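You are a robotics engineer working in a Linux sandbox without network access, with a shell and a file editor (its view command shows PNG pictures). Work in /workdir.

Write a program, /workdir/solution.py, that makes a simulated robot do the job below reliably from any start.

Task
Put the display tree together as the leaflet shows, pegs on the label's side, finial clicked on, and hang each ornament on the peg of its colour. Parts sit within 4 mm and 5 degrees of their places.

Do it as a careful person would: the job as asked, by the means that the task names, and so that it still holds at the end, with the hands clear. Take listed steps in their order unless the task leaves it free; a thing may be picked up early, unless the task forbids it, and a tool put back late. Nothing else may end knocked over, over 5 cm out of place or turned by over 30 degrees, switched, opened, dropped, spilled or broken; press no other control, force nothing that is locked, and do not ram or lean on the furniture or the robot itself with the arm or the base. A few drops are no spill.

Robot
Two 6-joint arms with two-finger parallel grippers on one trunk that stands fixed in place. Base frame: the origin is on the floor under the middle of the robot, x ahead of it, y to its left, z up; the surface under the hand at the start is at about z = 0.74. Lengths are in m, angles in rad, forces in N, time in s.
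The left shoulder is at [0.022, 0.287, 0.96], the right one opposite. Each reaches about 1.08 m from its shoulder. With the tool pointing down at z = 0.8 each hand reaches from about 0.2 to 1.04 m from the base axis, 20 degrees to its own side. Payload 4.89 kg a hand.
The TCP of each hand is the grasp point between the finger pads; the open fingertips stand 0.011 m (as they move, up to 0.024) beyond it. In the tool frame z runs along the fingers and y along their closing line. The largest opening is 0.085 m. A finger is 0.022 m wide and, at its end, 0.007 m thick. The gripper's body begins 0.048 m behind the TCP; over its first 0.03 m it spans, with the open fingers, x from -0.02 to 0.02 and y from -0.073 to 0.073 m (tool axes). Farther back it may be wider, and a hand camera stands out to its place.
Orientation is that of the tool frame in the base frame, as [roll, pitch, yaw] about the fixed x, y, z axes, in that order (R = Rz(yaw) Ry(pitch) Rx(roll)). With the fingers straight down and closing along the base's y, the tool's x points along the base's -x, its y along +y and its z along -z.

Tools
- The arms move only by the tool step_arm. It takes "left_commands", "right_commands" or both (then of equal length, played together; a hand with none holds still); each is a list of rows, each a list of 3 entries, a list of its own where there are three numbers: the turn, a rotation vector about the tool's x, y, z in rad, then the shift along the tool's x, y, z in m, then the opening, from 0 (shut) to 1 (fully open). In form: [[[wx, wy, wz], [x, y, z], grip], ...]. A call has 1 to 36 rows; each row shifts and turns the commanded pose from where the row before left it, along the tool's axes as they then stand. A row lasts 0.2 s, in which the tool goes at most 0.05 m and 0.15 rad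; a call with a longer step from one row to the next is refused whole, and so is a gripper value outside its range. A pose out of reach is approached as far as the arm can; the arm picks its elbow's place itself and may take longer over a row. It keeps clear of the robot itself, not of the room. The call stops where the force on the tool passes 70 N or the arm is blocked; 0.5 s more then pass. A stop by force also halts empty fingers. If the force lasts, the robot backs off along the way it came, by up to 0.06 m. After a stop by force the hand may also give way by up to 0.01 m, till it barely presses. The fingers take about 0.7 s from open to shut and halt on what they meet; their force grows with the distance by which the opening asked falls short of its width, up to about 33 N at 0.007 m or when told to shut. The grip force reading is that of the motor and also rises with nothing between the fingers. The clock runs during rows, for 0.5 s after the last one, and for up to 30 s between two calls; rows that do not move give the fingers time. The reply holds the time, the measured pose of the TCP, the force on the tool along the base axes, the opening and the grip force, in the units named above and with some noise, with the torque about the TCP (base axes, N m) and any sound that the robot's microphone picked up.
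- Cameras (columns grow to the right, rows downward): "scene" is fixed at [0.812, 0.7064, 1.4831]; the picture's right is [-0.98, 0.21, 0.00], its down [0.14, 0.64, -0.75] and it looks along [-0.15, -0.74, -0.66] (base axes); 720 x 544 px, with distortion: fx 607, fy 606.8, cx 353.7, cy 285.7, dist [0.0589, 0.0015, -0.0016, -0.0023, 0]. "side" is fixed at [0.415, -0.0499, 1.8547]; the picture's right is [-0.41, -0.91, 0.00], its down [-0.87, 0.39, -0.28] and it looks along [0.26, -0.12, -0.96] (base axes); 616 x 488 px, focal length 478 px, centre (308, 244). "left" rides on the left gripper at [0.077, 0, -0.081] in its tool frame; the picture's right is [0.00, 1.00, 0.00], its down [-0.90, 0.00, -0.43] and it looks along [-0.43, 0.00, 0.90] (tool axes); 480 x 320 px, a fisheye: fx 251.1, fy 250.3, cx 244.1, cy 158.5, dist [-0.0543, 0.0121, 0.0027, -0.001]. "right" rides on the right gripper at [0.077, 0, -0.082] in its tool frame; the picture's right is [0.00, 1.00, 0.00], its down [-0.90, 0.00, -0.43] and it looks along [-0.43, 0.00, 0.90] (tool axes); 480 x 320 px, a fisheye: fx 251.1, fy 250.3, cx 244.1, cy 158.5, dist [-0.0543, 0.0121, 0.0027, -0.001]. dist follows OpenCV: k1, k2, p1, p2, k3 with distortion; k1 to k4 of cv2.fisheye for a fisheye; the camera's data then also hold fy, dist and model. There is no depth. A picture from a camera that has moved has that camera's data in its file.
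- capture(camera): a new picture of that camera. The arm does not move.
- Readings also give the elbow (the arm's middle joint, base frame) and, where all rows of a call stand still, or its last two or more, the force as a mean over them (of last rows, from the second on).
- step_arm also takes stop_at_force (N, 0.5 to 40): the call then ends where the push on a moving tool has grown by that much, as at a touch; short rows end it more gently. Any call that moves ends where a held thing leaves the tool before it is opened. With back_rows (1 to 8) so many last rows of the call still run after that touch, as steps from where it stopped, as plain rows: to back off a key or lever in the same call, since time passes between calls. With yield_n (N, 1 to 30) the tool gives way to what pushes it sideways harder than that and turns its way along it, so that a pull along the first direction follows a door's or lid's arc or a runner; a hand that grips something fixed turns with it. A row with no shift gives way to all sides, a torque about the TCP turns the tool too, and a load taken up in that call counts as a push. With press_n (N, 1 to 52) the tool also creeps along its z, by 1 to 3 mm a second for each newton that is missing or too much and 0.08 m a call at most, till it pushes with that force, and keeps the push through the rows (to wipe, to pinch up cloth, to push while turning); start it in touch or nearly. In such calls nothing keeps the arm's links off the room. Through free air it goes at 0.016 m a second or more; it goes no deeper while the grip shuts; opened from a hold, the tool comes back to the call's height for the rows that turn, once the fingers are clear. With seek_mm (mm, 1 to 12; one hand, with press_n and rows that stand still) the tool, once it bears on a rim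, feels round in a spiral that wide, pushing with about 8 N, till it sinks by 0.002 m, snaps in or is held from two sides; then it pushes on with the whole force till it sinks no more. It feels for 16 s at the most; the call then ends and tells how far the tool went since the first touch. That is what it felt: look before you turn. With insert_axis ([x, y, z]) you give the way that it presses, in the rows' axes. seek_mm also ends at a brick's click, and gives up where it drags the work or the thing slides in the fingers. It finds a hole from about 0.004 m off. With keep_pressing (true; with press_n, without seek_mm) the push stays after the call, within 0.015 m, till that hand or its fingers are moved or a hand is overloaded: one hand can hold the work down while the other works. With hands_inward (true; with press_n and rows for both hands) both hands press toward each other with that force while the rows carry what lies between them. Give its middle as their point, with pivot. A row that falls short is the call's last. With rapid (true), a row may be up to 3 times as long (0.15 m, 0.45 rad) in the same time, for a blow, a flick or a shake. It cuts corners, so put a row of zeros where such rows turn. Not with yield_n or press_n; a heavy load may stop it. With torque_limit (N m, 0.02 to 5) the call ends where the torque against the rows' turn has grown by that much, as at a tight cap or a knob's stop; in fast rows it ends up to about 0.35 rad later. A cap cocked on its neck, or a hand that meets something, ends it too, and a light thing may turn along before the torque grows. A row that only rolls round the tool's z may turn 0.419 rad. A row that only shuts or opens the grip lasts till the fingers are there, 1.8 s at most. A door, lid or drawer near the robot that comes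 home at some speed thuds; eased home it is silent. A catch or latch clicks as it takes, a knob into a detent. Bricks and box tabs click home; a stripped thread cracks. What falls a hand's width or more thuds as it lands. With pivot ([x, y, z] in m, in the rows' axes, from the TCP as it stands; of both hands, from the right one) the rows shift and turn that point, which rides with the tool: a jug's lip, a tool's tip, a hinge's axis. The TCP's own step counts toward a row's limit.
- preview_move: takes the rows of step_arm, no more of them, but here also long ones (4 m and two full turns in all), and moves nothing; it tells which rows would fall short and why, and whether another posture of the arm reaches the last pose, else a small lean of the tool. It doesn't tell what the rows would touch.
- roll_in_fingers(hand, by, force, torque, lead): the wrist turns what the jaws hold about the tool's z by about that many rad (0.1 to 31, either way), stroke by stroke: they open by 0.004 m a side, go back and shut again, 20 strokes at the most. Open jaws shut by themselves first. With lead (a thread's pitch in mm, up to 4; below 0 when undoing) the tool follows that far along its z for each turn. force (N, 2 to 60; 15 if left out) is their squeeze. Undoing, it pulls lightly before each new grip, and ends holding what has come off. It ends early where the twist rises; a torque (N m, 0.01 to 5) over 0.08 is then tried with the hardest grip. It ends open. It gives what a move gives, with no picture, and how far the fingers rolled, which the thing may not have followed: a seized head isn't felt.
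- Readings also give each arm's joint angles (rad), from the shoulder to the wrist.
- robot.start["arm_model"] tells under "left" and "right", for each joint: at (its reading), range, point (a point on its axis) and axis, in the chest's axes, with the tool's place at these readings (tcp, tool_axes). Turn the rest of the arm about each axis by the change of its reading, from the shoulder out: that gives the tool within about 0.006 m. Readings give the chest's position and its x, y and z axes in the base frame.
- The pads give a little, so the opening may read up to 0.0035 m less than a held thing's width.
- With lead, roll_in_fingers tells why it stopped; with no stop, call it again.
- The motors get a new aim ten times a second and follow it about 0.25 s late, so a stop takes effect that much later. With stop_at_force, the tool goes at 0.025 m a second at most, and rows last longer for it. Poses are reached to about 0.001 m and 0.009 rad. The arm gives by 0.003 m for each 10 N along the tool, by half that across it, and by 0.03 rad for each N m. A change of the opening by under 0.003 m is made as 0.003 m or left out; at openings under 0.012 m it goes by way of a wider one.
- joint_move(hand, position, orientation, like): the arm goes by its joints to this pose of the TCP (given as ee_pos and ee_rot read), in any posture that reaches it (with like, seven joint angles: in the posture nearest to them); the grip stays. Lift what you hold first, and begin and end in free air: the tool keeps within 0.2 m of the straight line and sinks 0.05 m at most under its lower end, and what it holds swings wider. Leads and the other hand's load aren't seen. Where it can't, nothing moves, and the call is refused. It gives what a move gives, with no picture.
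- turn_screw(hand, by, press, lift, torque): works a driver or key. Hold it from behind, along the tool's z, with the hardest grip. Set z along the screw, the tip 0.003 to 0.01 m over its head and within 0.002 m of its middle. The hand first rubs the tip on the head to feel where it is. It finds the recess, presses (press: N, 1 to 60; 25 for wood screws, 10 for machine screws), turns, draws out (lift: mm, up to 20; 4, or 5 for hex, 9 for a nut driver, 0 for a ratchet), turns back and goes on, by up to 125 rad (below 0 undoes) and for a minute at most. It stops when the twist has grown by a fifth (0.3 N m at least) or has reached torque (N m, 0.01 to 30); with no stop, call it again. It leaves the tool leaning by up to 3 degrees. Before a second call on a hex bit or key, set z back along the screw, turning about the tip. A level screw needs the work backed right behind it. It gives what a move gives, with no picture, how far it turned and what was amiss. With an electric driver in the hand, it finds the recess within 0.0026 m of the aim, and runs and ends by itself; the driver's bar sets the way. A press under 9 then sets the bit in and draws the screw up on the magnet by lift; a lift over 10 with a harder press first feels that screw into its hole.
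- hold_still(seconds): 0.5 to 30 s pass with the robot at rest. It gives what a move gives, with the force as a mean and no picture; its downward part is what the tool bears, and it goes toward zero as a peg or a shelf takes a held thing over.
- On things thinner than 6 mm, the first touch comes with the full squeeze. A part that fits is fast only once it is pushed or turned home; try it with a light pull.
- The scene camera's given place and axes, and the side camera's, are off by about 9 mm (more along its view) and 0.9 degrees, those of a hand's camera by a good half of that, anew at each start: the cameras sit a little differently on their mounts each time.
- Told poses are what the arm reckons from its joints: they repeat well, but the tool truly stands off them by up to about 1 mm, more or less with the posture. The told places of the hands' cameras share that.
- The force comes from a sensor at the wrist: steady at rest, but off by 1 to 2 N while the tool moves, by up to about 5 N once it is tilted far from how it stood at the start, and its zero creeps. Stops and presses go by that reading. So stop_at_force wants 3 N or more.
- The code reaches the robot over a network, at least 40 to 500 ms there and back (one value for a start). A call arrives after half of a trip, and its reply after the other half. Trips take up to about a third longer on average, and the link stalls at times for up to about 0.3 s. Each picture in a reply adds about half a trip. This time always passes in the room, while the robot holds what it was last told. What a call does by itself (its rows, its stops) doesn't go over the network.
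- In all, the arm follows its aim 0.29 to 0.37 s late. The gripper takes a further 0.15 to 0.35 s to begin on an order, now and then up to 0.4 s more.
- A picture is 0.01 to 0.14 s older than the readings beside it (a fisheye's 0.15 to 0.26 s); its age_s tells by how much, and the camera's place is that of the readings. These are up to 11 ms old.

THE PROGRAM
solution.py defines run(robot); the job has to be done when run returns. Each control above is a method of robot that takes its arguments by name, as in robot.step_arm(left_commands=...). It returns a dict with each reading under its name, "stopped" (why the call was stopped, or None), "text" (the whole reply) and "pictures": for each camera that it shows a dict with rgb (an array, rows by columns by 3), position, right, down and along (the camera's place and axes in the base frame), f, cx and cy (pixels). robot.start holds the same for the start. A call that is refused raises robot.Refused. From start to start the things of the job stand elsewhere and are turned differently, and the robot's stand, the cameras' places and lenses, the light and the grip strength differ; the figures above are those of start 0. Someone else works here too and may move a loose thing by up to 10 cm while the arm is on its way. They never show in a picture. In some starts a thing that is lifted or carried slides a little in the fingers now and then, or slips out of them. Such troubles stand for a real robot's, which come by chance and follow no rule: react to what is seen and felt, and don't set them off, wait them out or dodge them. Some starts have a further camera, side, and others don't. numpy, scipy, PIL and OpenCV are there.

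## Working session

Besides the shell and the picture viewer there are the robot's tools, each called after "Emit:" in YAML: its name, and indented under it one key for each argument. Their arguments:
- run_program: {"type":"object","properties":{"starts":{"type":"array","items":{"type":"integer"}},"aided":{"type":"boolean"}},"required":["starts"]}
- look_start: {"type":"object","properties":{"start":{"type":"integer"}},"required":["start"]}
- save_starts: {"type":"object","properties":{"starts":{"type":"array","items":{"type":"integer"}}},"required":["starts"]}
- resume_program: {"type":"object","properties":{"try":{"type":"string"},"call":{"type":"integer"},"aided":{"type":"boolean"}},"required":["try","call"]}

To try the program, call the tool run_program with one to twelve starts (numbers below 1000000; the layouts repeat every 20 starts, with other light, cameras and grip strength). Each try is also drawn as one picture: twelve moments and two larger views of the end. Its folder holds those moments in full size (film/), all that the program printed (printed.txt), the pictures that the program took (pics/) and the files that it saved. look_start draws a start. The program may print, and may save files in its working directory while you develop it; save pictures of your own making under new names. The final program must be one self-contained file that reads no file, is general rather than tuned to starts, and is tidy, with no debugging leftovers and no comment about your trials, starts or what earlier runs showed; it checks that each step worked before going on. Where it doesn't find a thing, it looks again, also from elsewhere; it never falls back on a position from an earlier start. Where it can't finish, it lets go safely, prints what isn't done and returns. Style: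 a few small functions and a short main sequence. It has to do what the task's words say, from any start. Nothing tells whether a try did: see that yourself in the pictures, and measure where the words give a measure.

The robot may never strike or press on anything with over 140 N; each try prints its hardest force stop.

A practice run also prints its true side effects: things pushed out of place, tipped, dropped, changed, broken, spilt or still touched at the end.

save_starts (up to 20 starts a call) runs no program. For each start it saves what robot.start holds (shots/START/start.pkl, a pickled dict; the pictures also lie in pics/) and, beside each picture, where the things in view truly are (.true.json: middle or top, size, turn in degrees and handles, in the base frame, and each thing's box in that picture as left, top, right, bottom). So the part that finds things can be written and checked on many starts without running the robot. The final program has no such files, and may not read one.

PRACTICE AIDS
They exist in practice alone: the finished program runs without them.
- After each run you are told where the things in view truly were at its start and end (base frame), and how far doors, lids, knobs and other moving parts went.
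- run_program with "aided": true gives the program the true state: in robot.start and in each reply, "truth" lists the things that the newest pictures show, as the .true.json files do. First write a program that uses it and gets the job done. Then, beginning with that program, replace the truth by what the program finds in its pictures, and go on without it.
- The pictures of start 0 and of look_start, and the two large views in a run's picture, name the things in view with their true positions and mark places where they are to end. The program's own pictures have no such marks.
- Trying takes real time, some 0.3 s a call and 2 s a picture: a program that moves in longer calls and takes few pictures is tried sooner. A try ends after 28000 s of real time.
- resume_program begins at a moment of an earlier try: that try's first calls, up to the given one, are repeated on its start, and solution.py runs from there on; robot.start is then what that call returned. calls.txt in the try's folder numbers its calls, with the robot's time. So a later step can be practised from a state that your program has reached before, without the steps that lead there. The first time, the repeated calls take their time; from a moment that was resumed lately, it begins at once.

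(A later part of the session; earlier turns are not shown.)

```bash
cd /workdir; c() { cut -c1-165 | sed 's/stopped in row \([0-9]*\) ([a-z ]*): \(.\{25\}\).*/STOP\1 \2/' | grep -v "spot v"; }; grep "label ratio" runs/033_start108/log.txt runs/033_start114/log.txt | cut -c1-110; echo "--111 purple"; awk '/DROP purple/{f=1} f' runs/033_start111/log.txt | c | sed -n 23,75p | grep -v "fit v.* \(blue\|green\|red\)"
```

```text
runs/033_start108/log.txt:      label ratio 0.91 [785.1 -123.4 769.9|-177.2 -0.0 -0.1] TRUE [0.784, -0.123, 0.
runs/033_start108/log.txt:      label ratio 0.89 [784.8 -123.6 769.9|-177.1 -0.0 0.0] TRUE [0.784, -0.123, 0.7
runs/033_start108/log.txt:      label ratio 4.58 [784.0 -123.7 769.8|2.6 0.0 -0.0] TRUE [0.784, -0.123, 0.755]
runs/033_start108/log.txt:      label ratio 0.87 [784.0 -123.1 769.8|2.6 0.0 0.0] TRUE [0.784, -0.123, 0.755] 
runs/033_start114/log.txt:      label ratio 2.95 [736.2 -55.4 770.1|177.7 0.0 0.0] TRUE [0.735, -0.054, 0.755]
runs/033_start114/log.txt:      label ratio 2.69 [736.1 -55.5 770.1|177.7 0.0 0.0] TRUE [0.735, -0.054, 0.755]
runs/033_start114/log.txt:      label ratio 0.91 [834.7 -36.0 770.2|-110.1 0.0 0.1] TRUE [0.833, -0.036, 0.755
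runs/033_start114/log.txt:      label ratio 0.76 [674.9 -27.4 770.1|-179.5 0.0 -0.0] TRUE [0.674, -0.026, 0.75
runs/033_start114/log.txt:      label ratio 4.00 [673.8 -23.0 770.1|0.4 -0.0 0.1] TRUE [0.674, -0.026, 0.755] 
runs/033_start114/log.txt:      label ratio 0.96 [673.6 -23.4 770.0|0.3 0.0 0.1] TRUE [0.674, -0.026, 0.755] y
runs/033_start114/log.txt:      label ratio 2.87 [672.2 -13.6 770.0|2.7 0.0 -0.0] TRUE [0.671, -0.02, 0.76] ya
runs/033_start114/log.txt:      label ratio 1.50 [672.4 -16.2 770.1|2.1 0.0 0.1] TRUE [0.671, -0.02, 0.76] yaw
runs/033_start114/log.txt:      label ratio 0.71 [671.0 -19.4 770.1|-179.8 -0.0 -0.0] TRUE [0.671, -0.019, 0.7
--111 purple
 1101 r [675.9 -389.2 783.8|179.8 11.9 179.3] off (0.8 0.2 -0.3|-0.2 -0.1 0.1) F [-1.5, -0.1, 0.3] w 58.4 roll -10
      fit v111 purple [685.6 -389.0 753.0|179.9 -0.2 -0.6] moved (0.4 -0.3 -0.4|-0.1 0.0 -0.1) q 0.03 TRUE [0.671, -0.316, 0.749] yaw 93.0 tilt 0 z [0.745, 0.754]
!! the purple is no longer there
 1103 r [675.9 -389.2 783.8|179.8 11.9 179.3] off  F [-1.5, 0.3, 0.4] w 58.4 roll -10
 1105 r [675.9 -389.2 783.8|179.8 11.9 179.3] off  F [-1.5, 0.7, 0.1] w 58.4 roll -10
 1106 r [669.9 -389.8 842.7|179.8 12.0 179.3] off (0.7 -0.1 0.1|-0.2 -0.3 0.1) F [-0.9, 0.7, 0.0] w 58.4 roll -11
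 1109 r [685.3 -389.9 1050.1|179.9 -0.1 179.9] off (0.7 -0.6 -0.1|-0.1 0.1 0.1) F [-1.2, -0.4, -0.5] w 85.1 roll -10
      fit v112 purple [679.1 -317.5 752.2|-179.5 0.0 0.0] moved (-0.6 0.7 0.2|0.0 0.0 0.5) q 0.75 TRUE [0.671, -0.316, 0.749] yaw 93.0 tilt 0 z [0.745, 0.754]
 1113 r [668.8 -317.2 828.9|-179.7 11.7 179.8] off (1.0 0.4 0.0|-0.2 0.3 0.1) F [-1.4, 0.3, 0.5] w 58.4 roll -4
      fit v113 purple [680.9 -315.8 753.7|-177.0 -0.2 -0.2] moved (-1.8 -1.7 -0.3|-0.2 -0.2 2.5) q 0.82 TRUE [0.671, -0.316, 0.749] yaw 93.0 tilt 0 z [0.745, 0.754]
 1117 r [671.2 -315.7 784.4|-177.2 11.8 179.4] off (0.2 0.7 -0.6|-0.3 0.0 0.2) F [-1.4, 0.1, 0.2] w 58.4 roll -6
      fit v114 purple [681.6 -315.7 753.4|-177.1 -0.2 -0.4] moved (-0.8 -0.1 -0.3|-0.2 -0.1 -0.1) q 0.72 TRUE [0.671, -0.316, 0.749] yaw 93.0 tilt 0 z [0.745, 0.754]
 1119 r [671.3 -315.5 768.8|-177.2 11.8 179.4] off (1.0 0.8 -0.4|-0.2 -0.0 0.0) F [-1.1, 0.8, 0.4] w 58.4 roll -6
 1122 r [671.5 -315.6 769.2|-177.2 11.8 179.4] off  F [-1.2, 0.5, 0.3] w 48.0 roll -6
 1123 r [671.7 -316.2 828.8|-177.2 11.8 179.4] off (0.6 0.1 -0.3|-0.2 -0.0 0.0) F [-1.4, 0.1, -0.1] w 48.0 roll -6
 1130 r [755.6 -126.3 938.7|87.8 -67.3 -174.4] off (0.8 0.4 -0.5|0.2 0.2 -0.2) F [-2.7, -0.7, -0.2] w 48.0 roll 70
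      fit v115 purple [754.4 -112.9 925.9|81.2 -79.0 12.1] moved (0.0 0.1 0.2|0.1 0.2 -0.1) q 0.69 TRUE [0.754, -0.108, 0.935] yaw 3.0 tilt 79 z [0.9, 0.97]
      fit v115 purple [754.3 -112.8 925.7|80.4 -78.5 13.1] moved (-0.1 0.1 0.1|0.3 0.6 -0.4) q 0.68 TRUE [0.754, -0.108, 0.935] yaw 3.0 tilt 79 z [0.9, 0.97]
      fit v115 short arm [751.3 -36.9 959.5|3.3 1.5 -0.8] moved (-0.4 1.3 0.4|0.0 -0.7 0.5) q 0.10 TRUE [0.696, -0.229, 0.778] yaw 152.0 tilt 90 z [0.749, 0.808]
!! the short arm is no longer there
 1132 r [755.6 -126.3 938.7|87.9 -67.3 -174.5] off  F [-2.7, -0.6, -0.1] w 48.0 roll 70
 1138 r [671.5 -315.4 783.8|-177.1 11.6 179.1] off (0.1 0.9 0.2|-0.4 -0.0 0.0) F [-1.2, 0.4, 0.2] w 48.0 roll -6
 1140 r [671.0 -315.0 769.4|-177.1 11.6 179.1] off (-1.1 1.4 -8.3|-0.4 -0.0 0.0) F [-1.4, 0.9, 1.1] w 48.0 roll -6 stopped in row 10 (right hand): the force on the t
 1143 r [671.0 -314.9 769.4|-177.1 11.6 179.1] off  F [-1.2, 0.5, 0.7] w 64.3 roll -6
 1144 r [659.1 -315.8 827.8|-177.1 11.6 179.1] off (-0.0 0.7 0.4|0.0 0.0 0.0) F [-1.2, 0.1, 0.2] w 64.3 roll -6
 1146 r [659.2 -315.8 827.9|-177.1 11.6 179.1] off  F [-1.0, 0.3, 0.0] w 64.3 roll -6
 1147 r [653.1 -317.1 887.5|-177.1 11.6 179.1] off (-0.1 0.2 0.1|-0.0 0.0 0.0) F [-1.4, 0.2, 0.4] w 64.3 roll -7
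 1152 r [746.1 -38.0 1048.4|-180.0 0.0 -179.8] off (-0.2 0.4 1.6|0.2 -0.0 -0.0) F [-1.4, -0.3, -0.4] w 85.1 roll 19
      fit v116 foot [744.4 -38.4 769.6|3.1 0.1 -0.0] moved (-1.5 0.1 -0.4|-0.0 0.1 -1.9) q 0.73 TRUE [0.744, -0.038, 0.755] yaw 3.0 tilt 0 z [0.74, 0.77]
 1157 r [754.7 -171.8 944.2|-90.3 14.9 179.8] off (-0.4 -0.8 0.8|-0.1 0.1 0.3) F [-1.9, -0.1, 0.2] w 85.1 roll -85
      fit v117 foot [746.1 -38.7 769.9|3.2 0.0 -0.0] moved (1.6 -0.4 -0.1|-0.0 0.0 0.1) q 0.62 TRUE [0.744, -0.038, 0.755] yaw 3.0 tilt 0 z [0.74, 0.77]
      label ratio 3.78 [746.1 -38.7 769.9|3.2 0.0 -0.0] TRUE [0.744, -0.038, 0.755] yaw 3.0 tilt 0 z [0.74, 0.77]
 1163 r [681.3 -313.2 1050.0|179.9 -0.1 -179.8] off (-0.3 1.1 0.0|0.2 0.1 0.1) F [-0.7, 0.3, 0.1] w 85.1 roll -2
      fit v118 purple [680.0 -315.3 752.3|-178.5 0.0 0.0] moved (1.0 -1.5 0.3|0.0 0.0 1.5) q 0.94 TRUE [0.67, -0.315, 0.749] yaw 93.0 tilt 0 z [0.745, 0.754]
 1167 r [669.9 -315.0 828.6|-178.4 11.8 -179.9] off (0.8 0.6 0.4|0.1 0.2 -0.0) F [-1.0, 0.3, 0.1] w 58.4 roll -5
      fit v119 purple [680.7 -314.7 753.1|-176.7 -0.1 0.1] moved (-0.8 -0.6 -0.9|0.1 -0.1 1.8) q 0.82 TRUE [0.67, -0.315, 0.749] yaw 93.0 tilt 0 z [0.745, 0.754]
 1171 r [671.3 -315.2 781.9|-176.9 11.7 -179.9] off (0.4 0.0 1.3|0.0 0.2 0.3) F [-1.3, 0.3, 0.7] w 58.4 roll -6
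      fit v120 purple [681.6 -314.2 752.8|-177.6 -0.4 0.4] moved (-1.0 -0.5 -0.3|0.3 -0.3 -0.9) q 0.74 TRUE [0.67, -0.315, 0.749] yaw 93.0 tilt 0 z [0.745, 0.754]
 1173 r [672.6 -314.8 766.8|-177.3 11.4 -179.5] off (0.1 -0.3 1.2|0.0 0.2 -0.2) F [-1.3, 0.7, 0.5] w 58.4 roll -6
 1175 r [672.7 -314.4 768.6|-177.6 11.4 -179.7] off  F [-2.1, 0.5, 5.1] w 48.0 roll -5
 1177 r [672.1 -314.4 826.7|-177.6 11.4 -179.6] off (0.6 0.1 1.2|0.0 0.2 0.1) F [-1.5, 0.5, 0.0] w 48.0 roll -5
 1183 r [756.3 -126.1 934.9|87.4 -67.0 -174.2] off (-1.6 1.2 1.0|-0.0 -0.1 0.1) F [-2.4, -0.2, 0.0] w 48.0 roll 71
      fit v121 purple [755.1 -112.5 923.0|81.7 -78.6 11.4] moved (0.0 0.1 0.1|0.1 0.1 0.1) q 0.67 TRUE [0.755, -0.107, 0.933] yaw 3.0 tilt 78 z [0.899, 0.967]
      fit v121 purple [755.1 -112.9 924.2|85.3 -78.3 7.5] moved (1.1 0.1 0.7|-0.2 0.5 0.7) q 0.68 TRUE [0.755, -0.107, 0.933] yaw 3.0 tilt 78 z [0.899, 0.967]
      fit v121 short arm [753.2 -40.2 958.6|3.2 1.3 -0.8] moved (1.4 -2.1 -0.4|-0.0 -0.9 0.4) q 0.10 TRUE [0.696, -0.229, 0.778] yaw 152.0 tilt 90 z [0.749, 0.808]
!! the short arm is no longer there
 1186 r [756.3 -126.1 934.9|87.5 -67.0 -174.3] off  F [-2.5, -0.2, -0.2] w 48.0 roll 71
 1191 r [673.1 -314.4 782.5|-177.8 11.3 -179.3] off (-0.1 -0.1 1.1|0.4 0.0 0.2) F [-1.1, 0.6, 0.2] w 48.0 roll -5
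 1194 r [673.1 -314.2 769.1|-177.8 11.3 -179.3] off (-2.0 0.1 -8.3|0.4 0.0 0.2) F [-1.1, 0.5, 1.2] w 48.0 roll -5 stopped in row 9 (right hand): the force on the too
 1196 r [673.1 -314.2 769.1|-177.8 11.3 -179.3] off  F [-1.2, 0.5, 0.4] w 64.3 roll -5
 1197 r [660.8 -313.9 827.8|-177.8 11.3 -179.3] off (0.6 0.0 0.0|-0.0 -0.0 -0.0) F [-1.1, 0.5, -0.2] w 64.3 roll -5
```

```bash
cd /workdir && ls && wc -l src/*.py && cat src/p1.py
```

```text
build.sh
dev
pics
runs
shots
solution.py
src
src_022
src_025
src_029
src_031
start0
view
  403 src/p1.py
  162 src/p2.py
  687 src/p3.py
 1252 total
"""Builds the display tree and hangs its ornaments.

Poses are 4 x 4 matrices in metres, turns are in degrees, outlines of parts in millimetres.
"""
import itertools
from contextlib import suppress
from copy import copy

import cv2
import numpy as np
from scipy import fft
from scipy.ndimage import distance_transform_edt, gaussian_filter
from scipy.sparse import coo_matrix
from scipy.sparse.csgraph import dijkstra
from scipy.spatial import KDTree
from scipy.spatial.transform import Rotation

MM = 1e-3
TABLE = 0.74
OPEN = 0.085
X, Y, Z = np.eye(3)
inv = np.linalg.inv
norm = np.linalg.norm


# ---------------------------------------------------------------- poses

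def pose(place=(0, 0, 0), axes=np.eye(3)):
    T = np.eye(4)
    T[:3, :3], T[:3, 3] = axes, place
    return T


def shift(x=0., y=0., z=0.):
    return pose((x, y, z))


def turn(axis, degrees):
    return pose(axes=Rotation.from_rotvec(np.radians(degrees) * axis).as_matrix())


def twist(v):
    """The pose for a shift and a rotation vector, or the poses for rows of them."""
    T = np.tile(np.eye(4), v.shape[:-1] + (1, 1))
    T[..., :3, 3], T[..., :3, :3] = v[..., :3], Rotation.from_rotvec(v[..., 3:]).as_matrix()
    return T


def untwist(T):
    return np.r_[T[:3, 3], Rotation.from_matrix(T[:3, :3]).as_rotvec()]


def carry(T, points):
    return np.asarray(points) @ T[:3, :3].T + T[:3, 3]


def unit(v):
    return v / (norm(v, axis=-1, keepdims=True) + 1e-12)


def heading(T):
    return np.degrees(np.arctan2(T[1, 0], T[0, 0]))


def wrap(degrees):
    return (degrees + 180) % 360 - 180


def corners(low, high):
    return np.array(list(itertools.product(*zip(low, high))), float)


# ---------------------------------------------------------------- outlines: rows of point and direction

def line(a, b, gap=3.):
    a, b = np.array(a, float), np.array(b, float)
    n = max(2, round(norm(b - a) / gap))
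    return np.hstack([a + (b - a) * (np.arange(n)[:, None] + 0.5) / n, np.tile(unit(b - a), (n, 1))])


def circle(centre, r, n=16, u=X, v=Y):
    a = np.arange(n)[:, None] * 2 * np.pi / n
    return np.hstack([centre + r * (np.cos(a) * u + np.sin(a) * v), np.cos(a) * v - np.sin(a) * u])


def frame(x, y, cut, gap):
    return np.vstack([line((s * (x - cut), s * y, 0), (s * (cut - x), s * y, 0), gap) for s in (1, -1)] +
                     [line((s * x, s * (cut - y), 0), (s * x, s * (y - cut), 0), gap) for s in (1, -1)])


def rosette(radius, r, start):
    return np.vstack([circle(radius * turn(Z, start + 45 * k)[:3, 0], r, 8) for k in range(8)])


def tube(spine, r, eye):
    side = r * unit(np.cross(spine[:, 3:], spine[:, :3] - eye))
    return np.vstack([np.hstack([spine[:, :3] + s * side, spine[:, 3:]]) for s in (1, -1)])


def block(low, high, eye):
    """The edges of a box that stand against what is behind it."""
    edges = []
    for a, b in itertools.combinations(corners(low, high), 2):
        facing = np.where(a == high, eye > a, eye < a)
        if (a == b).sum() == 2 and facing[a == b].sum() == 1:
            edges.append(line(a + unit(b - a), b - unit(b - a), np.sqrt(norm(b - a)) / 3))
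    return np.vstack(edges)


def foot_outline(eye):
    return np.vstack([frame(79.3, 54.3, 6, 3), rosette(41.5, 7.4, 22.5), rosette(41.5, 3.05, 22.5),
                      rosette(25.5, 2.45, 0), rosette(51.1, 1.9, 0)])


def mast_outline(eye):
    """From its lower shoulder, with the thin end toward x."""
    steps = [block((a, -h, -h), (b, h, h), eye) for a, b, h in ((-105, 0, 10), (0, 92, 7.8), (92, 108, 5.6))]
    return np.vstack(steps + [tube(line((109, 0, 0), (117, 0, 0), 2), 3.75, eye)])


def butt_outline(eye):
    """The upper edges of the lying mast's thick end."""
    return np.vstack([line((-105, -9, 10), (-105, 9, 10), 1)] + [line((-104, y, 10), (-80, y, 10), 2) for y in (-10, 10)])


def peg(x):
    """A peg's root in its arm's frame; it points along its own -y."""
    return shift(x * MM, -0.014, -0.008) @ turn(X, -5.2)


def arm_outline(half, hole, pegs):
    """From the top of the hole, with the pegs toward -y."""
    dots = [circle(x * X, 6.25) for p in pegs for x in ([p] if p else [-16, 16])]
    dots += [circle((p + d) * X, 3.05, 8) for p in pegs if p for d in (-11.6, 11.6)]
    top = np.vstack(dots + [frame(hole, hole, 1, 1.5), frame(half, 14, 3, 5)])
    front = np.vstack([circle((p, -14, -8), 6.25, v=Z) for p in pegs] + [line((3 - half, -14, -16), (half - 3, -14, -16), 5)])
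    spines = np.vstack([line(*carry(peg(p), [-0.005 * Y, -0.025 * Y]) / MM) for p in pegs])
    return lambda eye: np.vstack([top] * int(eye[2] > 10) + [front] * int(eye[1] < -50) + [tube(spines, 2.25, eye)])


def ornament_outline(eye):
    """From the middle of the face, with the ring toward x; from near by the dots and the back edge show too."""
    back = circle(-9 * Z, 24, 64)
    detail = [rosette(17.5, 3.1, 22.5), rosette(10.8, 2.2, 0), back[back[:, :2] @ eye[:2] / 24 - 24 > 0.25 * norm(eye)]]
    return np.vstack([circle(0 * X, 24, 64), tube(circle(RING / MM, 7.85, 20), 2.1, eye)] + detail * int(norm(eye) < 220))


def finial_outline(eye):
    """From the middle of the ball."""
    u = unit(np.cross(eye, Y + 0.3 * X))
    ball, rim = circle(0 * X, 14.3, 48, u, np.cross(unit(eye), u)), circle(-17.2 * Z, 13.2, 32)
    base = np.vstack([rim[rim[:, :2] @ eye[:2] > 0], tube(line(-16 * Z, -8 * Z, 1.5), 13.2, eye)])
    return np.vstack([ball[ball[:, 2] > -5], base[norm(np.cross(base[:, :3], unit(eye)), axis=1) > 16]])


def tray_outline(x, y):
    return lambda eye: np.vstack([frame(x, y, 8, 4), frame(x - 6, y - 6, 4, 4)])


def fingers_outline(eye):
    """The pads of the open fingers, in the tool frame."""
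    ends = (((-10.5, 42.6, -23), (-10.5, 42.6, 8)), ((-8, 42.6, 11.2), (8, 42.6, 11.2)), ((-8, 42.6, -26.1), (6, 42.6, -26.1)),
            ((11, 44.2, -23), (11, 44.2, 7)), ((11, 49.5, -23), (11, 49.5, 2)),
            ((11, 44.5, 8.4), (11, 48.5, 8.4)), ((11, 45, -25.8), (11, 49, -25.8)))
    pad = np.vstack([line(a, b, 1) for a, b in ends])
    return np.vstack([pad, pad * [1, -1, 1, 1, -1, 1]])


def leaflet_outline(eye):
    """From the middle of the lower edge; the sheet leans toward y."""
    sides = [line((x, 0, 0), (x, 30, 60)) for x in (-210, 210)]
    return np.vstack(sides + [line((-210, 0, 0), (210, 0, 0), 5)])


def slab(low, high, gap=6.):
    """Points that fill a box."""
    lines = [np.linspace(a, b, int(np.ceil((b - a) / gap)) + 1) for a, b in zip(low, high)]
    return np.array(list(itertools.product(*lines)))


class Thing:
    """A thing's looks and shape, its pose as last seen, and whether it is on the tree.

    Its origin lies `rest` mm over the table. Its paint shows at a share `cover` of the points `on`, and not at those `off`.
    `body` is its points for keeping clear of it, `turns` the headings to try for it, `width` its width in the fingers,
    `blocked` the closing lines of the grasps that have met something.
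    """

    def __init__(self, name, outline, rest=0, paint=None, on=None, off=None, body=(), turns=(0,), width=0, cover=0.6):
        self.name, self.outline, self.rest, self.paint, self.cover = name, outline, rest * MM, paint, cover
        self.patches = [(rows[:, :3] * MM, sign / len(rows)) for sign, rows in ((1, on), (-1, off)) if rows is not None]
        self.body = np.vstack([np.zeros((0, 3))] + [rows[:, :3] for rows in body]) * MM
        self.turns, self.width, self.pose, self.mounted, self.blocked = turns, width * MM, None, False, []

    def edges(self, T, eye):
        rows = self.outline(carry(inv(T), eye) / MM)
        return rows[:, :3] * MM, rows[:, 3:]


RING = np.array([33, 0, -4.5]) * MM
PEGS = {'long arm': dict(green=129, yellow=43, orange=-43, red=-129), 'short arm': dict(pink=86, purple=0, blue=-86)}
STICKS = ('mast', *PEGS)
HUES = dict(green=116, yellow=50, orange=24, red=1, pink=335, purple=271, blue=225)
SATURATIONS = dict(green=0.48, yellow=0.68, orange=0.68, red=0.62, pink=0.37, purple=0.4, blue=0.57)


def make_things():
    """A paint is a hue, its spread, a range of saturation and a range of brightness."""
    bright, middle, all_round, across = (0.3, 9), np.zeros(3), range(0, 360, 3), range(-110, -69, 2)
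    wood, brown, black = (40, 14, (0.22, 0.6), bright), (22, 16, (0.22, 0.8), (-1, 0.8)), (0, 999, (-1, 9), (-1, 0.5))
    gold, white = (46, 10, (0.48, 9), bright), (0, 999, (-1, 0.24), (0.6, 9))
    paints = {name: (hue, 13 if hue < 60 or hue > 340 else 24, (0.45 if hue < 60 else 0.22, 9), bright) for name, hue in HUES.items()}
    mast_ends = np.vstack([line(-102 * X, -85 * X), line(90 * X, 107 * X)])
    round_mast = np.vstack([circle(centre, 3) for centre in (-115 * X, 127 * X, (112, 12, 0), (112, -12, 0))])
    things = [
        Thing('foot', foot_outline, 30, black, frame(72, 52, 0, 3), None, [slab((-85, -60, 0), (85, 60, 0))], range(0, 180, 5)),
        Thing('mast', mast_outline, 15, brown, mast_ends, round_mast, [slab((-105, -10, -10), (118, 10, 10), 10)], all_round, 20, 1),
        Thing('finial', finial_outline, 19, gold, circle(middle, 9), circle(middle, 21),
              [circle(middle, 14), circle(10 * Z, 10), circle(14 * Z, 3), circle(-17 * Z, 13)], [0], 28),
        Thing('leaflet', leaflet_outline, 0, white, line((-210, 10, 20), (210, 10, 20)), line((-210, -15, 0), (210, -15, 0)),
              [carry(turn(X, -27), slab((-210, 0, 0), (210, 0, 300), 12))], across)]
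    for name, half, hole, colour, dot in (('long arm', 150, 8, 'yellow', 43), ('short arm', 107, 5.8, 'blue', -86)):
        body = [slab((-half, -14, 0), (half, 14, 0))] + [slab((x, -46, -4), (x, -14, -4)) for x in PEGS[name].values()]
        outline = arm_outline(half, hole, PEGS[name].values())
        things.append(Thing(name, outline, 21, paints[colour], circle(dot * X, 3), None, body, all_round, 28))
    for name, half in (('stick tray', 120), ('ornament tray', 110)):
        rim = [frame(165, half, 0, 4), frame(159, half - 6, 0, 4)]
        things.append(Thing(name, tray_outline(165, half), 9, wood, frame(162, half - 3, 0, 4), frame(153, half - 12, 0, 4), rim, across))
    for name, paint in paints.items():
        body = [circle(middle, r, 2 * r) for r in (24, 16, 6)] + [circle(RING / MM, 10)]
        things.append(Thing(name, ornament_outline, 12, paint, circle(middle, 21.5, 48), None, body, range(0, 360, 10), 48))
    return {thing.name: thing for thing in things}


# ---------------------------------------------------------------- seeing

UNITS = np.repeat([MM, np.radians(1)], 3)
SCATTER = np.vstack([np.zeros(6), np.random.default_rng(0).triangular(-2.2, 0, 2.2, (8000, 6))])


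def sample(image, uv):
    uv = uv.astype(np.float32)
    return cv2.remap(image, uv[..., 0], uv[..., 1], cv2.INTER_LINEAR)


def fingertip(width):
    """How far the fingertips stand beyond the TCP."""
    return np.interp(width, [0.019, 0.028, 0.047, 0.064, 0.085], [0.0245, 0.0239, 0.0216, 0.0182, 0.0111])


class View:
    """A picture of a hand's fisheye camera; `clear` marks the pixels that the fingers leave free."""

    def __init__(self, picture, tool, width, camera):
        self.pose, self.lens = tool @ camera, picture
        self.rgb = cv2.GaussianBlur(picture['rgb'].astype(np.float32) / 255, (0, 0), 0.6)
        self.lab = cv2.cvtColor(self.rgb, cv2.COLOR_RGB2Lab)
        self.clear = np.zeros(self.rgb.shape[:2], np.uint8)
        cv2.circle(self.clear, (round(picture['cx']), round(picture['cy'])), 240, 1, -1)
        self.clear[:4], self.clear[-4:], self.clear[:, :4], self.clear[:, -4:] = 0, 0, 0, 0
        tip, gap = fingertip(width), width / 2 - 0.0005
        pad = corners((-0.012, gap, tip - 0.04), (0.012, gap + 0.009, tip + 0.001))
        link = corners((-0.014, gap + 0.004, tip - 0.055), (0.014, gap + 0.024, tip - 0.02))
        knuckle = np.vstack([link - 0.012 * Z, corners((-0.02, 0.01, -0.075), (0.02, 0.068, -0.055))])
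        for part, side in itertools.product((pad, link, knuckle), (1, -1)):
            hull = cv2.convexHull(np.round(self.pixels(carry(tool, part * [1, side, 1]))).astype(np.int32))
            cv2.fillConvexPoly(self.clear, hull, 0)

    def project(self, q):
        lens, r = self.lens, np.hypot(q[..., 0], q[..., 1]) + 1e-12
        a = np.minimum(np.arctan2(r, q[..., 2]), 1.4)
        s = a * np.polyval(list(lens['dist'])[::-1] + [1], a * a) / r
        return np.stack([lens['cx'] + lens['f'] * s * q[..., 0], lens['cy'] + lens['fy'] * s * q[..., 1]], -1)

    def pixels(self, points):
        return self.project(carry(inv(self.pose), points))

    def shows(self, uv):
        return sample(self.clear, uv[None])[0] > 0


def nearest_edges(view, uv, normal, reach):
    """How far along each normal the likeliest edge lies, and how plain it is."""
    s = np.arange(-reach - 1, reach + 1.1, 0.5)
    path, along = uv[:, None] + s[:, None] * normal[:, None], normal[:, None, ::-1] * [1, -1]
    profile = sum(sample(view.lab, path + k * along) for k in (-1, 0, 1)) / 3
    slope, s = norm(profile[:, 2:] - profile[:, :-2], axis=-1), s[1:-1]
    peak = (slope[:, 1:-1] >= slope[:, :-2]) & (slope[:, 1:-1] > slope[:, 2:])
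    k = 1 + np.argmax(peak * np.sqrt(slope[:, 1:-1]) * np.exp(-0.5 * (s[1:-1] / reach) ** 2), 1)
    a, b, c = (slope[np.arange(len(k)), k + d] for d in (-1, 0, 1))
    offset = s[k] + np.clip(0.25 * (a - c) / np.minimum(a - 2 * b + c, -1e-6), -0.5, 0.5)
    return offset, peak.any(1) * np.clip(b / 4, 0, 1) ** 2


def edge_terms(view, thing, T, sigma, reach):
    points, directions = thing.edges(T, view.pose[:3, 3])
    uv = view.pixels(carry(T, points))
    normal = unit(view.pixels(carry(T, points + 1e-4 * directions)) - uv)[:, ::-1] * [1, -1]
    slopes = [((view.pixels(carry(T @ twist(d), points)) - uv) * normal).sum(1) * 1e3 for d in np.diag(sigma) * 1e-3]
    return np.column_stack(slopes + [*nearest_edges(view, uv, normal, reach)])[view.shows(uv)]


def fit(views, thing, T, doubt, x=np.zeros(6)):
    """Fits the outline to the edges near T, whose doubt is in mm and degrees along its own axes; begins x doubts off.

    Returns the pose and its quality: the share of the outline that lies on edges, less a little for a long way from T.
    """
    sigma = doubt * UNITS
    for reach in (4, 3, 3, 2, 2, 1.5):
        terms = np.vstack([edge_terms(view, thing, T @ twist(x * sigma), sigma, reach) for view in views])
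        J, offset, plain, d = terms[:, :6], terms[:, 6], terms[:, 7], np.zeros(6)
        for _ in range(6):
            weight = plain / (1 + ((offset - J @ d) / (0.25 * reach)) ** 2) ** 2
            d = np.linalg.solve(J.T @ (J * weight[:, None]) + np.eye(6), J.T @ (weight * offset) - x)
        x = x + d
    return T @ twist(x * sigma), plain @ (np.abs(offset - J @ d) < 0.8) / max(len(plain), 40) - 0.015 * x @ x


def likeness(view, paint):
    hue, spread, saturation, brightness = paint
    h, s, v = np.moveaxis(cv2.cvtColor(view.rgb, cv2.COLOR_RGB2HSV), -1, 0)
    v = v / np.percentile(v[view.clear > 0], 75)
    within = [np.clip(np.minimum(c - low, high - c) / 0.1 + 0.5, 0, 1) for c, (low, high) in ((s, saturation), (v, brightness))]
    return (np.exp(-0.5 * (wrap(h - hue) / spread) ** 4) * within[0] * within[1] * view.clear).astype(np.float32)


def edge_field(lab, faint):
    """For each pixel, the plainness of its edge and twice the angle of its normal, as a complex number."""
    g = np.gradient(lab, axis=0) + 1j * np.gradient(lab, axis=1)
    return ((g * g).sum(-1) / ((np.abs(g) ** 2).sum(-1) + faint)).astype(np.complex64)


def spot(view, thing, T, span, turns, others=()):
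    """Searches T's plane within span, but not where others lie, for the thing's outline and paint.

    Returns the best pose and its score.
    """
    eye, cell = carry(inv(T), view.pose[:3, 3]), (2.5 if span > 0.05 else 2) * MM
    n = fft.next_fast_len(int(2 * (span + norm(thing.edges(T, view.pose[:3, 3])[0], axis=1).max()) / cell) + 16)
    grid = np.dstack([*(np.mgrid[:n, :n] - n // 2) * cell, np.zeros((n, n))])
    uv = view.pixels(carry(T, grid))
    edges = edge_field(sample(view.lab, uv), 6) * cv2.erode(sample(view.clear, uv), np.ones((3, 3)))
    edges = fft.fft2(gaussian_filter(edges, 0.7) - gaussian_filter(edges, 4))
    painted = fft.fft2(sample(likeness(view, thing.paint), uv))

    def flat(points):
        return (eye + (points - eye) * eye[2] / (eye[2] - points[:, 2:]))[:, :2] @ [1, 1j] / cell

    def match(image, where, weights):
        kernel, at = np.zeros((n, n), np.complex64), np.round(where)
        np.add.at(kernel, (at.real.astype(int) % n, at.imag.astype(int) % n), weights)
        return fft.ifft2(image * fft.fft2(kernel).conj()).real

    best, allowed = (T, 0), (np.abs(grid) <= span).all(-1)
    for place in others:
        allowed &= norm(carry(T, grid) - place, axis=-1) > 0.03
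    for spin in (turn(Z, degrees) for degrees in turns):
        points, directions = (carry(spin, rows) for rows in thing.edges(T @ spin, view.pose[:3, 3]))
        along = np.exp(2j * np.angle(flat(points + 1e-4 * directions) - flat(points)))
        paint = sum(match(painted, flat(carry(spin, patch)), weight) for patch, weight in thing.patches)
        score = match(edges, flat(points), -along / len(points)) * np.clip(paint / thing.cover, 0, 1) * allowed
        k = np.unravel_index(score.argmax(), score.shape)
        if score[k] > best[1]:
            best = T @ shift(*grid[k]) @ spin, score[k]
    return best


def likeliest(views, thing, poses):
    """The indices of the first pose and of those of the many others that lie best on edges."""
    score = 0
    for view in views:
        points, directions = (rows[::2] for rows in thing.edges(poses[0], view.pose[:3, 3]))
        along = (view.pixels(carry(poses[0], points + 1e-4 * directions)) - view.pixels(carry(poses[0], points))) @ [1j, 1]
        edges = gaussian_filter(edge_field(view.lab, 2) * view.clear, 1.5)
        uv = view.pixels(points @ poses[:, :3, :3].transpose(0, 2, 1) + poses[:, None, :3, 3])
        score += ((sample(edges.real, uv) + 1j * sample(edges.imag, uv)) @ -np.exp(-2j * np.angle(along))).real
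    return [0, *np.argsort(-score)[:8]]


def best_of(fits):
    return max(fits, key=lambda found: found[1])


def search(views, thing, poses, doubt):
    """The best fit near any of the poses."""
    return best_of(fit(views, thing, poses[k], doubt) for k in likeliest(views, thing, poses))


def refit(views, thing, T, doubt):
    """The best fit within twice the doubt of T."""
    return best_of(fit(views, thing, T, doubt, SCATTER[k]) for k in likeliest(views, thing, T @ twist(SCATTER * doubt * UNITS)))


def find_camera(pictures, tool):
    """The camera's pose in the tool frame, from where it sees the open fingers; `tool` goes with the last picture."""
    axes = Rotation.from_matrix(np.column_stack([pictures[-1][axis] for axis in ('right', 'down', 'along')]))
    told = inv(tool) @ pose(pictures[-1]['position'], axes.as_matrix())
    views = [View(picture, np.eye(4), OPEN, told) for picture in pictures]
    for view in views:
        view.clear[:] = 1
    offsets = sorted(itertools.product(np.arange(-18, 19, 1.5) * MM, repeat=3), key=norm)
    fingers = search(views, Thing('fingers', fingers_outline), np.array([*map(pose, offsets)]), (2, 2, 2, 0.3, 0.3, 0.3))[0]
    return inv(fingers) @ told
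```

```bash
cd /workdir && cat src/p2.py
```

```text
# ---------------------------------------------------------------- moving

STRETCH = 0.805


class Missed(Exception):
    """A step has not worked."""


def need(condition, complaint):
    if not condition:
        raise Missed(complaint)


def hand_at(point, bearing=0., tilt=0., spin=0.):
    """The tool pose that leans by `tilt` from straight down toward `bearing`; with no spin its camera trails."""
    return shift(*point) @ turn(Z, bearing) @ turn(Y, 180 - tilt) @ turn(Z, spin)


def apart(A, B):
    """The distance and the angle between two poses."""
    v = untwist(inv(A) @ B)
    return norm(v[:3]), np.degrees(norm(v[3:]))


def near(A, B, distance, degrees):
    return np.all(np.less(apart(A, B), (distance, degrees)))


def at_height(T, z):
    return shift(z=z - T[2, 3]) @ T


def raised(T, z):
    return at_height(T, max(z, T[2, 3]))


def steps_through(poses, step, degrees=8):
    """The poses, with as many between them as keeps each step within the length and the angle."""
    path = poses[:1]
    for a, b in zip(poses, poses[1:]):
        n = int(1 + np.max(np.divide(apart(a, b), (step, degrees))))
        spin, way = untwist(inv(a) @ b) * [0, 0, 0, 1, 1, 1], b[:3, 3] - a[:3, 3]
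        path += [pose(way * s) @ a @ twist(spin * s) for s in np.arange(1, n + 1) / n]
    return path


class Hand:
    """One arm: `at` is its measured pose and `aim` the commanded one; its wrist stays to the left of `fence`.

    `hold` is the pose of the thing `held` in the tool frame, and `span` the opening that it was gripped with.
    """

    def __init__(self, robot, name):
        self.robot, self.name, self.side = robot, name, 1 if name == 'left' else -1
        self.read(robot.start)
        self.aim, self.grip, self.fence = self.at, 1., -1.
        self.camera = self.held = self.hold = self.span = None

    def read(self, reply):
        self.at = pose(reply[self.name + '_ee_pos'], Rotation.from_euler('xyz', reply[self.name + '_ee_rot']).as_matrix())
        self.width, self.force = reply[self.name + '_gripper_width'], np.array(reply[self.name + '_wrist_force'])
        self.reply = reply

    def wrist(self, T):
        """The last joint's angle for a tool pose, and how far the arm has to stretch for it."""
        centre = carry(T, -0.242 * Z) - [0.06, 0.42 * self.side, 0.96]
        swing = np.arctan2(centre[1], centre[0]) + self.side * np.arcsin(0.134 / np.hypot(*centre[:2]))
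        normal = np.array([-np.sin(swing), np.cos(swing), 0])
        cross = unit(np.cross(T[:3, 2], normal))
        roll = np.degrees(np.arctan2(-cross @ T[:3, 1], -cross @ T[:3, 0]))
        return roll, norm(centre - 0.1 * cross + self.side * 0.134 * normal)

    def reaches(self, T):
        roll, stretch = self.wrist(T)
        return abs(roll) < 170 and stretch < STRETCH and carry(T, -0.242 * Z)[1] > self.fence

    def drawn_in(self, T):
        """The pose, moved toward the robot as far as the arm's length demands."""
        poses = (shift(-0.01 * k) @ T for k in range(15))
        return next((P for P in poses if self.wrist(P)[1] < STRETCH), T)

    def rolled(self, place, z, like):
        """The tool pose at a place and along z that has the last joint at the angle `like`."""
        x = unit(np.cross(Y, z))
        T = pose(place, np.column_stack([x, np.cross(unit(z), x), unit(z)]))
        return T @ turn(Z, self.wrist(T)[0] - like)

    def move(self, *goals, step=0.04, rest=2, **options):
        """Goes straight through the goals, at most `step` a row. Returns whether nothing stopped it."""
        path = steps_through([self.aim, *goals], step)[1:]
        for first in range(0, max(len(path), 1), 28):
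            leg = steps_through([self.aim] + path[first:first + 28], 1.1 * step, 8.3)
            leg += leg[-1:] * rest
            if len(leg) > 37:
                return False
            steps = [untwist(inv(a) @ b) for a, b in zip(leg, leg[1:])]
            rows = [[v[3:].tolist(), v[:3].tolist(), self.grip] for v in steps]
            self.read(self.robot.step_arm(**{self.name + '_commands': rows}, **options))
            self.aim = leg[-1] if near(leg[-1], self.at, 2.5 * MM, 1.2) and not self.reply['stopped'] else self.at
            if self.reply['stopped']:
                return False
        return True

    def way(self, *poses):
        """A path by way of the poses that keeps the last joint within its range."""
        path = []
        for ends in zip(poses, poses[1:]):
            a, b = (np.r_[T[:3, 3], T[:3, 2], self.wrist(T)[0]] for T in ends)
            n = int(1 + max(norm((b - a)[:3]) / 0.035, (60 * norm((b - a)[3:6]) + abs(b - a)[6]) / 7))
            path += [self.rolled(v[:3], v[3:6], v[6]) for v in np.linspace(a, b, n + 1)[1:]]
        return path

    def go(self, *goals):
        """Goes through free air by way of the goals."""
        went = self.move(*self.way(self.aim, *goals))
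        if went and not near(self.at, goals[-1], 2.5 * MM, 1.2):
            went = self.move(goals[-1])
        need(went and near(self.at, goals[-1], 5 * MM, 3), 'the %s hand did not get through' % self.name)

    def fly(self, goal, height):
        """Rises, crosses over at the height or above, and comes down."""
        self.go(self.drawn_in(raised(self.aim, height)), self.drawn_in(raised(goal, height)), goal)

    def settle(self, goal):
        """Makes a short move as exactly as the arm can."""
        for _ in range(4):
            self.move(goal, step=0.01, rest=1)
            if apart(self.at, goal)[0] < 0.7 * MM:
                break
            self.aim = pose(self.at[:3, 3], self.aim[:3, :3])

    def touch(self, goal, force=5, step=4 * MM):
        """Goes to the goal unless it meets something. Returns whether it got there."""
        return self.move(goal, step=step, stop_at_force=force)

    def fingers(self, width):
        self.grip = float(width / OPEN)
        self.move(rest=6)

    def picture(self):
        return self.robot.capture(camera=self.name)['pictures'][self.name]

    def look(self):
        return View(self.picture(), self.at, self.width, self.camera)


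def obstacles(things, *skip):
    return np.vstack([carry(thing.pose, thing.body) for thing in things.values() if thing.pose is not None and thing not in skip])


def room(points, T, width):
    """The distance of each point from the hand at T, with its fingers that far apart."""
    p, gap, tip = carry(inv(T), points) / MM, width / 2 / MM, fingertip(width) / MM
    p[:, 1] = np.abs(p[:, 1])
    boxes = np.array([((-11, gap - 4, tip - 37), (11, gap + 8, tip)), ((-14, gap, tip - 67), (14, gap + 24, tip - 20)),
                      ((-20, 0, -78), (20, 68, -45)), ((-55, 0, -200), (38, 45, -75)), ((38, 0, -115), (102, 25, -70)),
                      ((-60, 0, -310), (60, 60, -170))])
    beyond = np.maximum(boxes[:, 0] - p[:, None], p[:, None] - boxes[:, 1])
    return (norm(np.maximum(beyond, 0), axis=-1) + np.minimum(beyond.max(-1), 0)).min(-1) * MM
```

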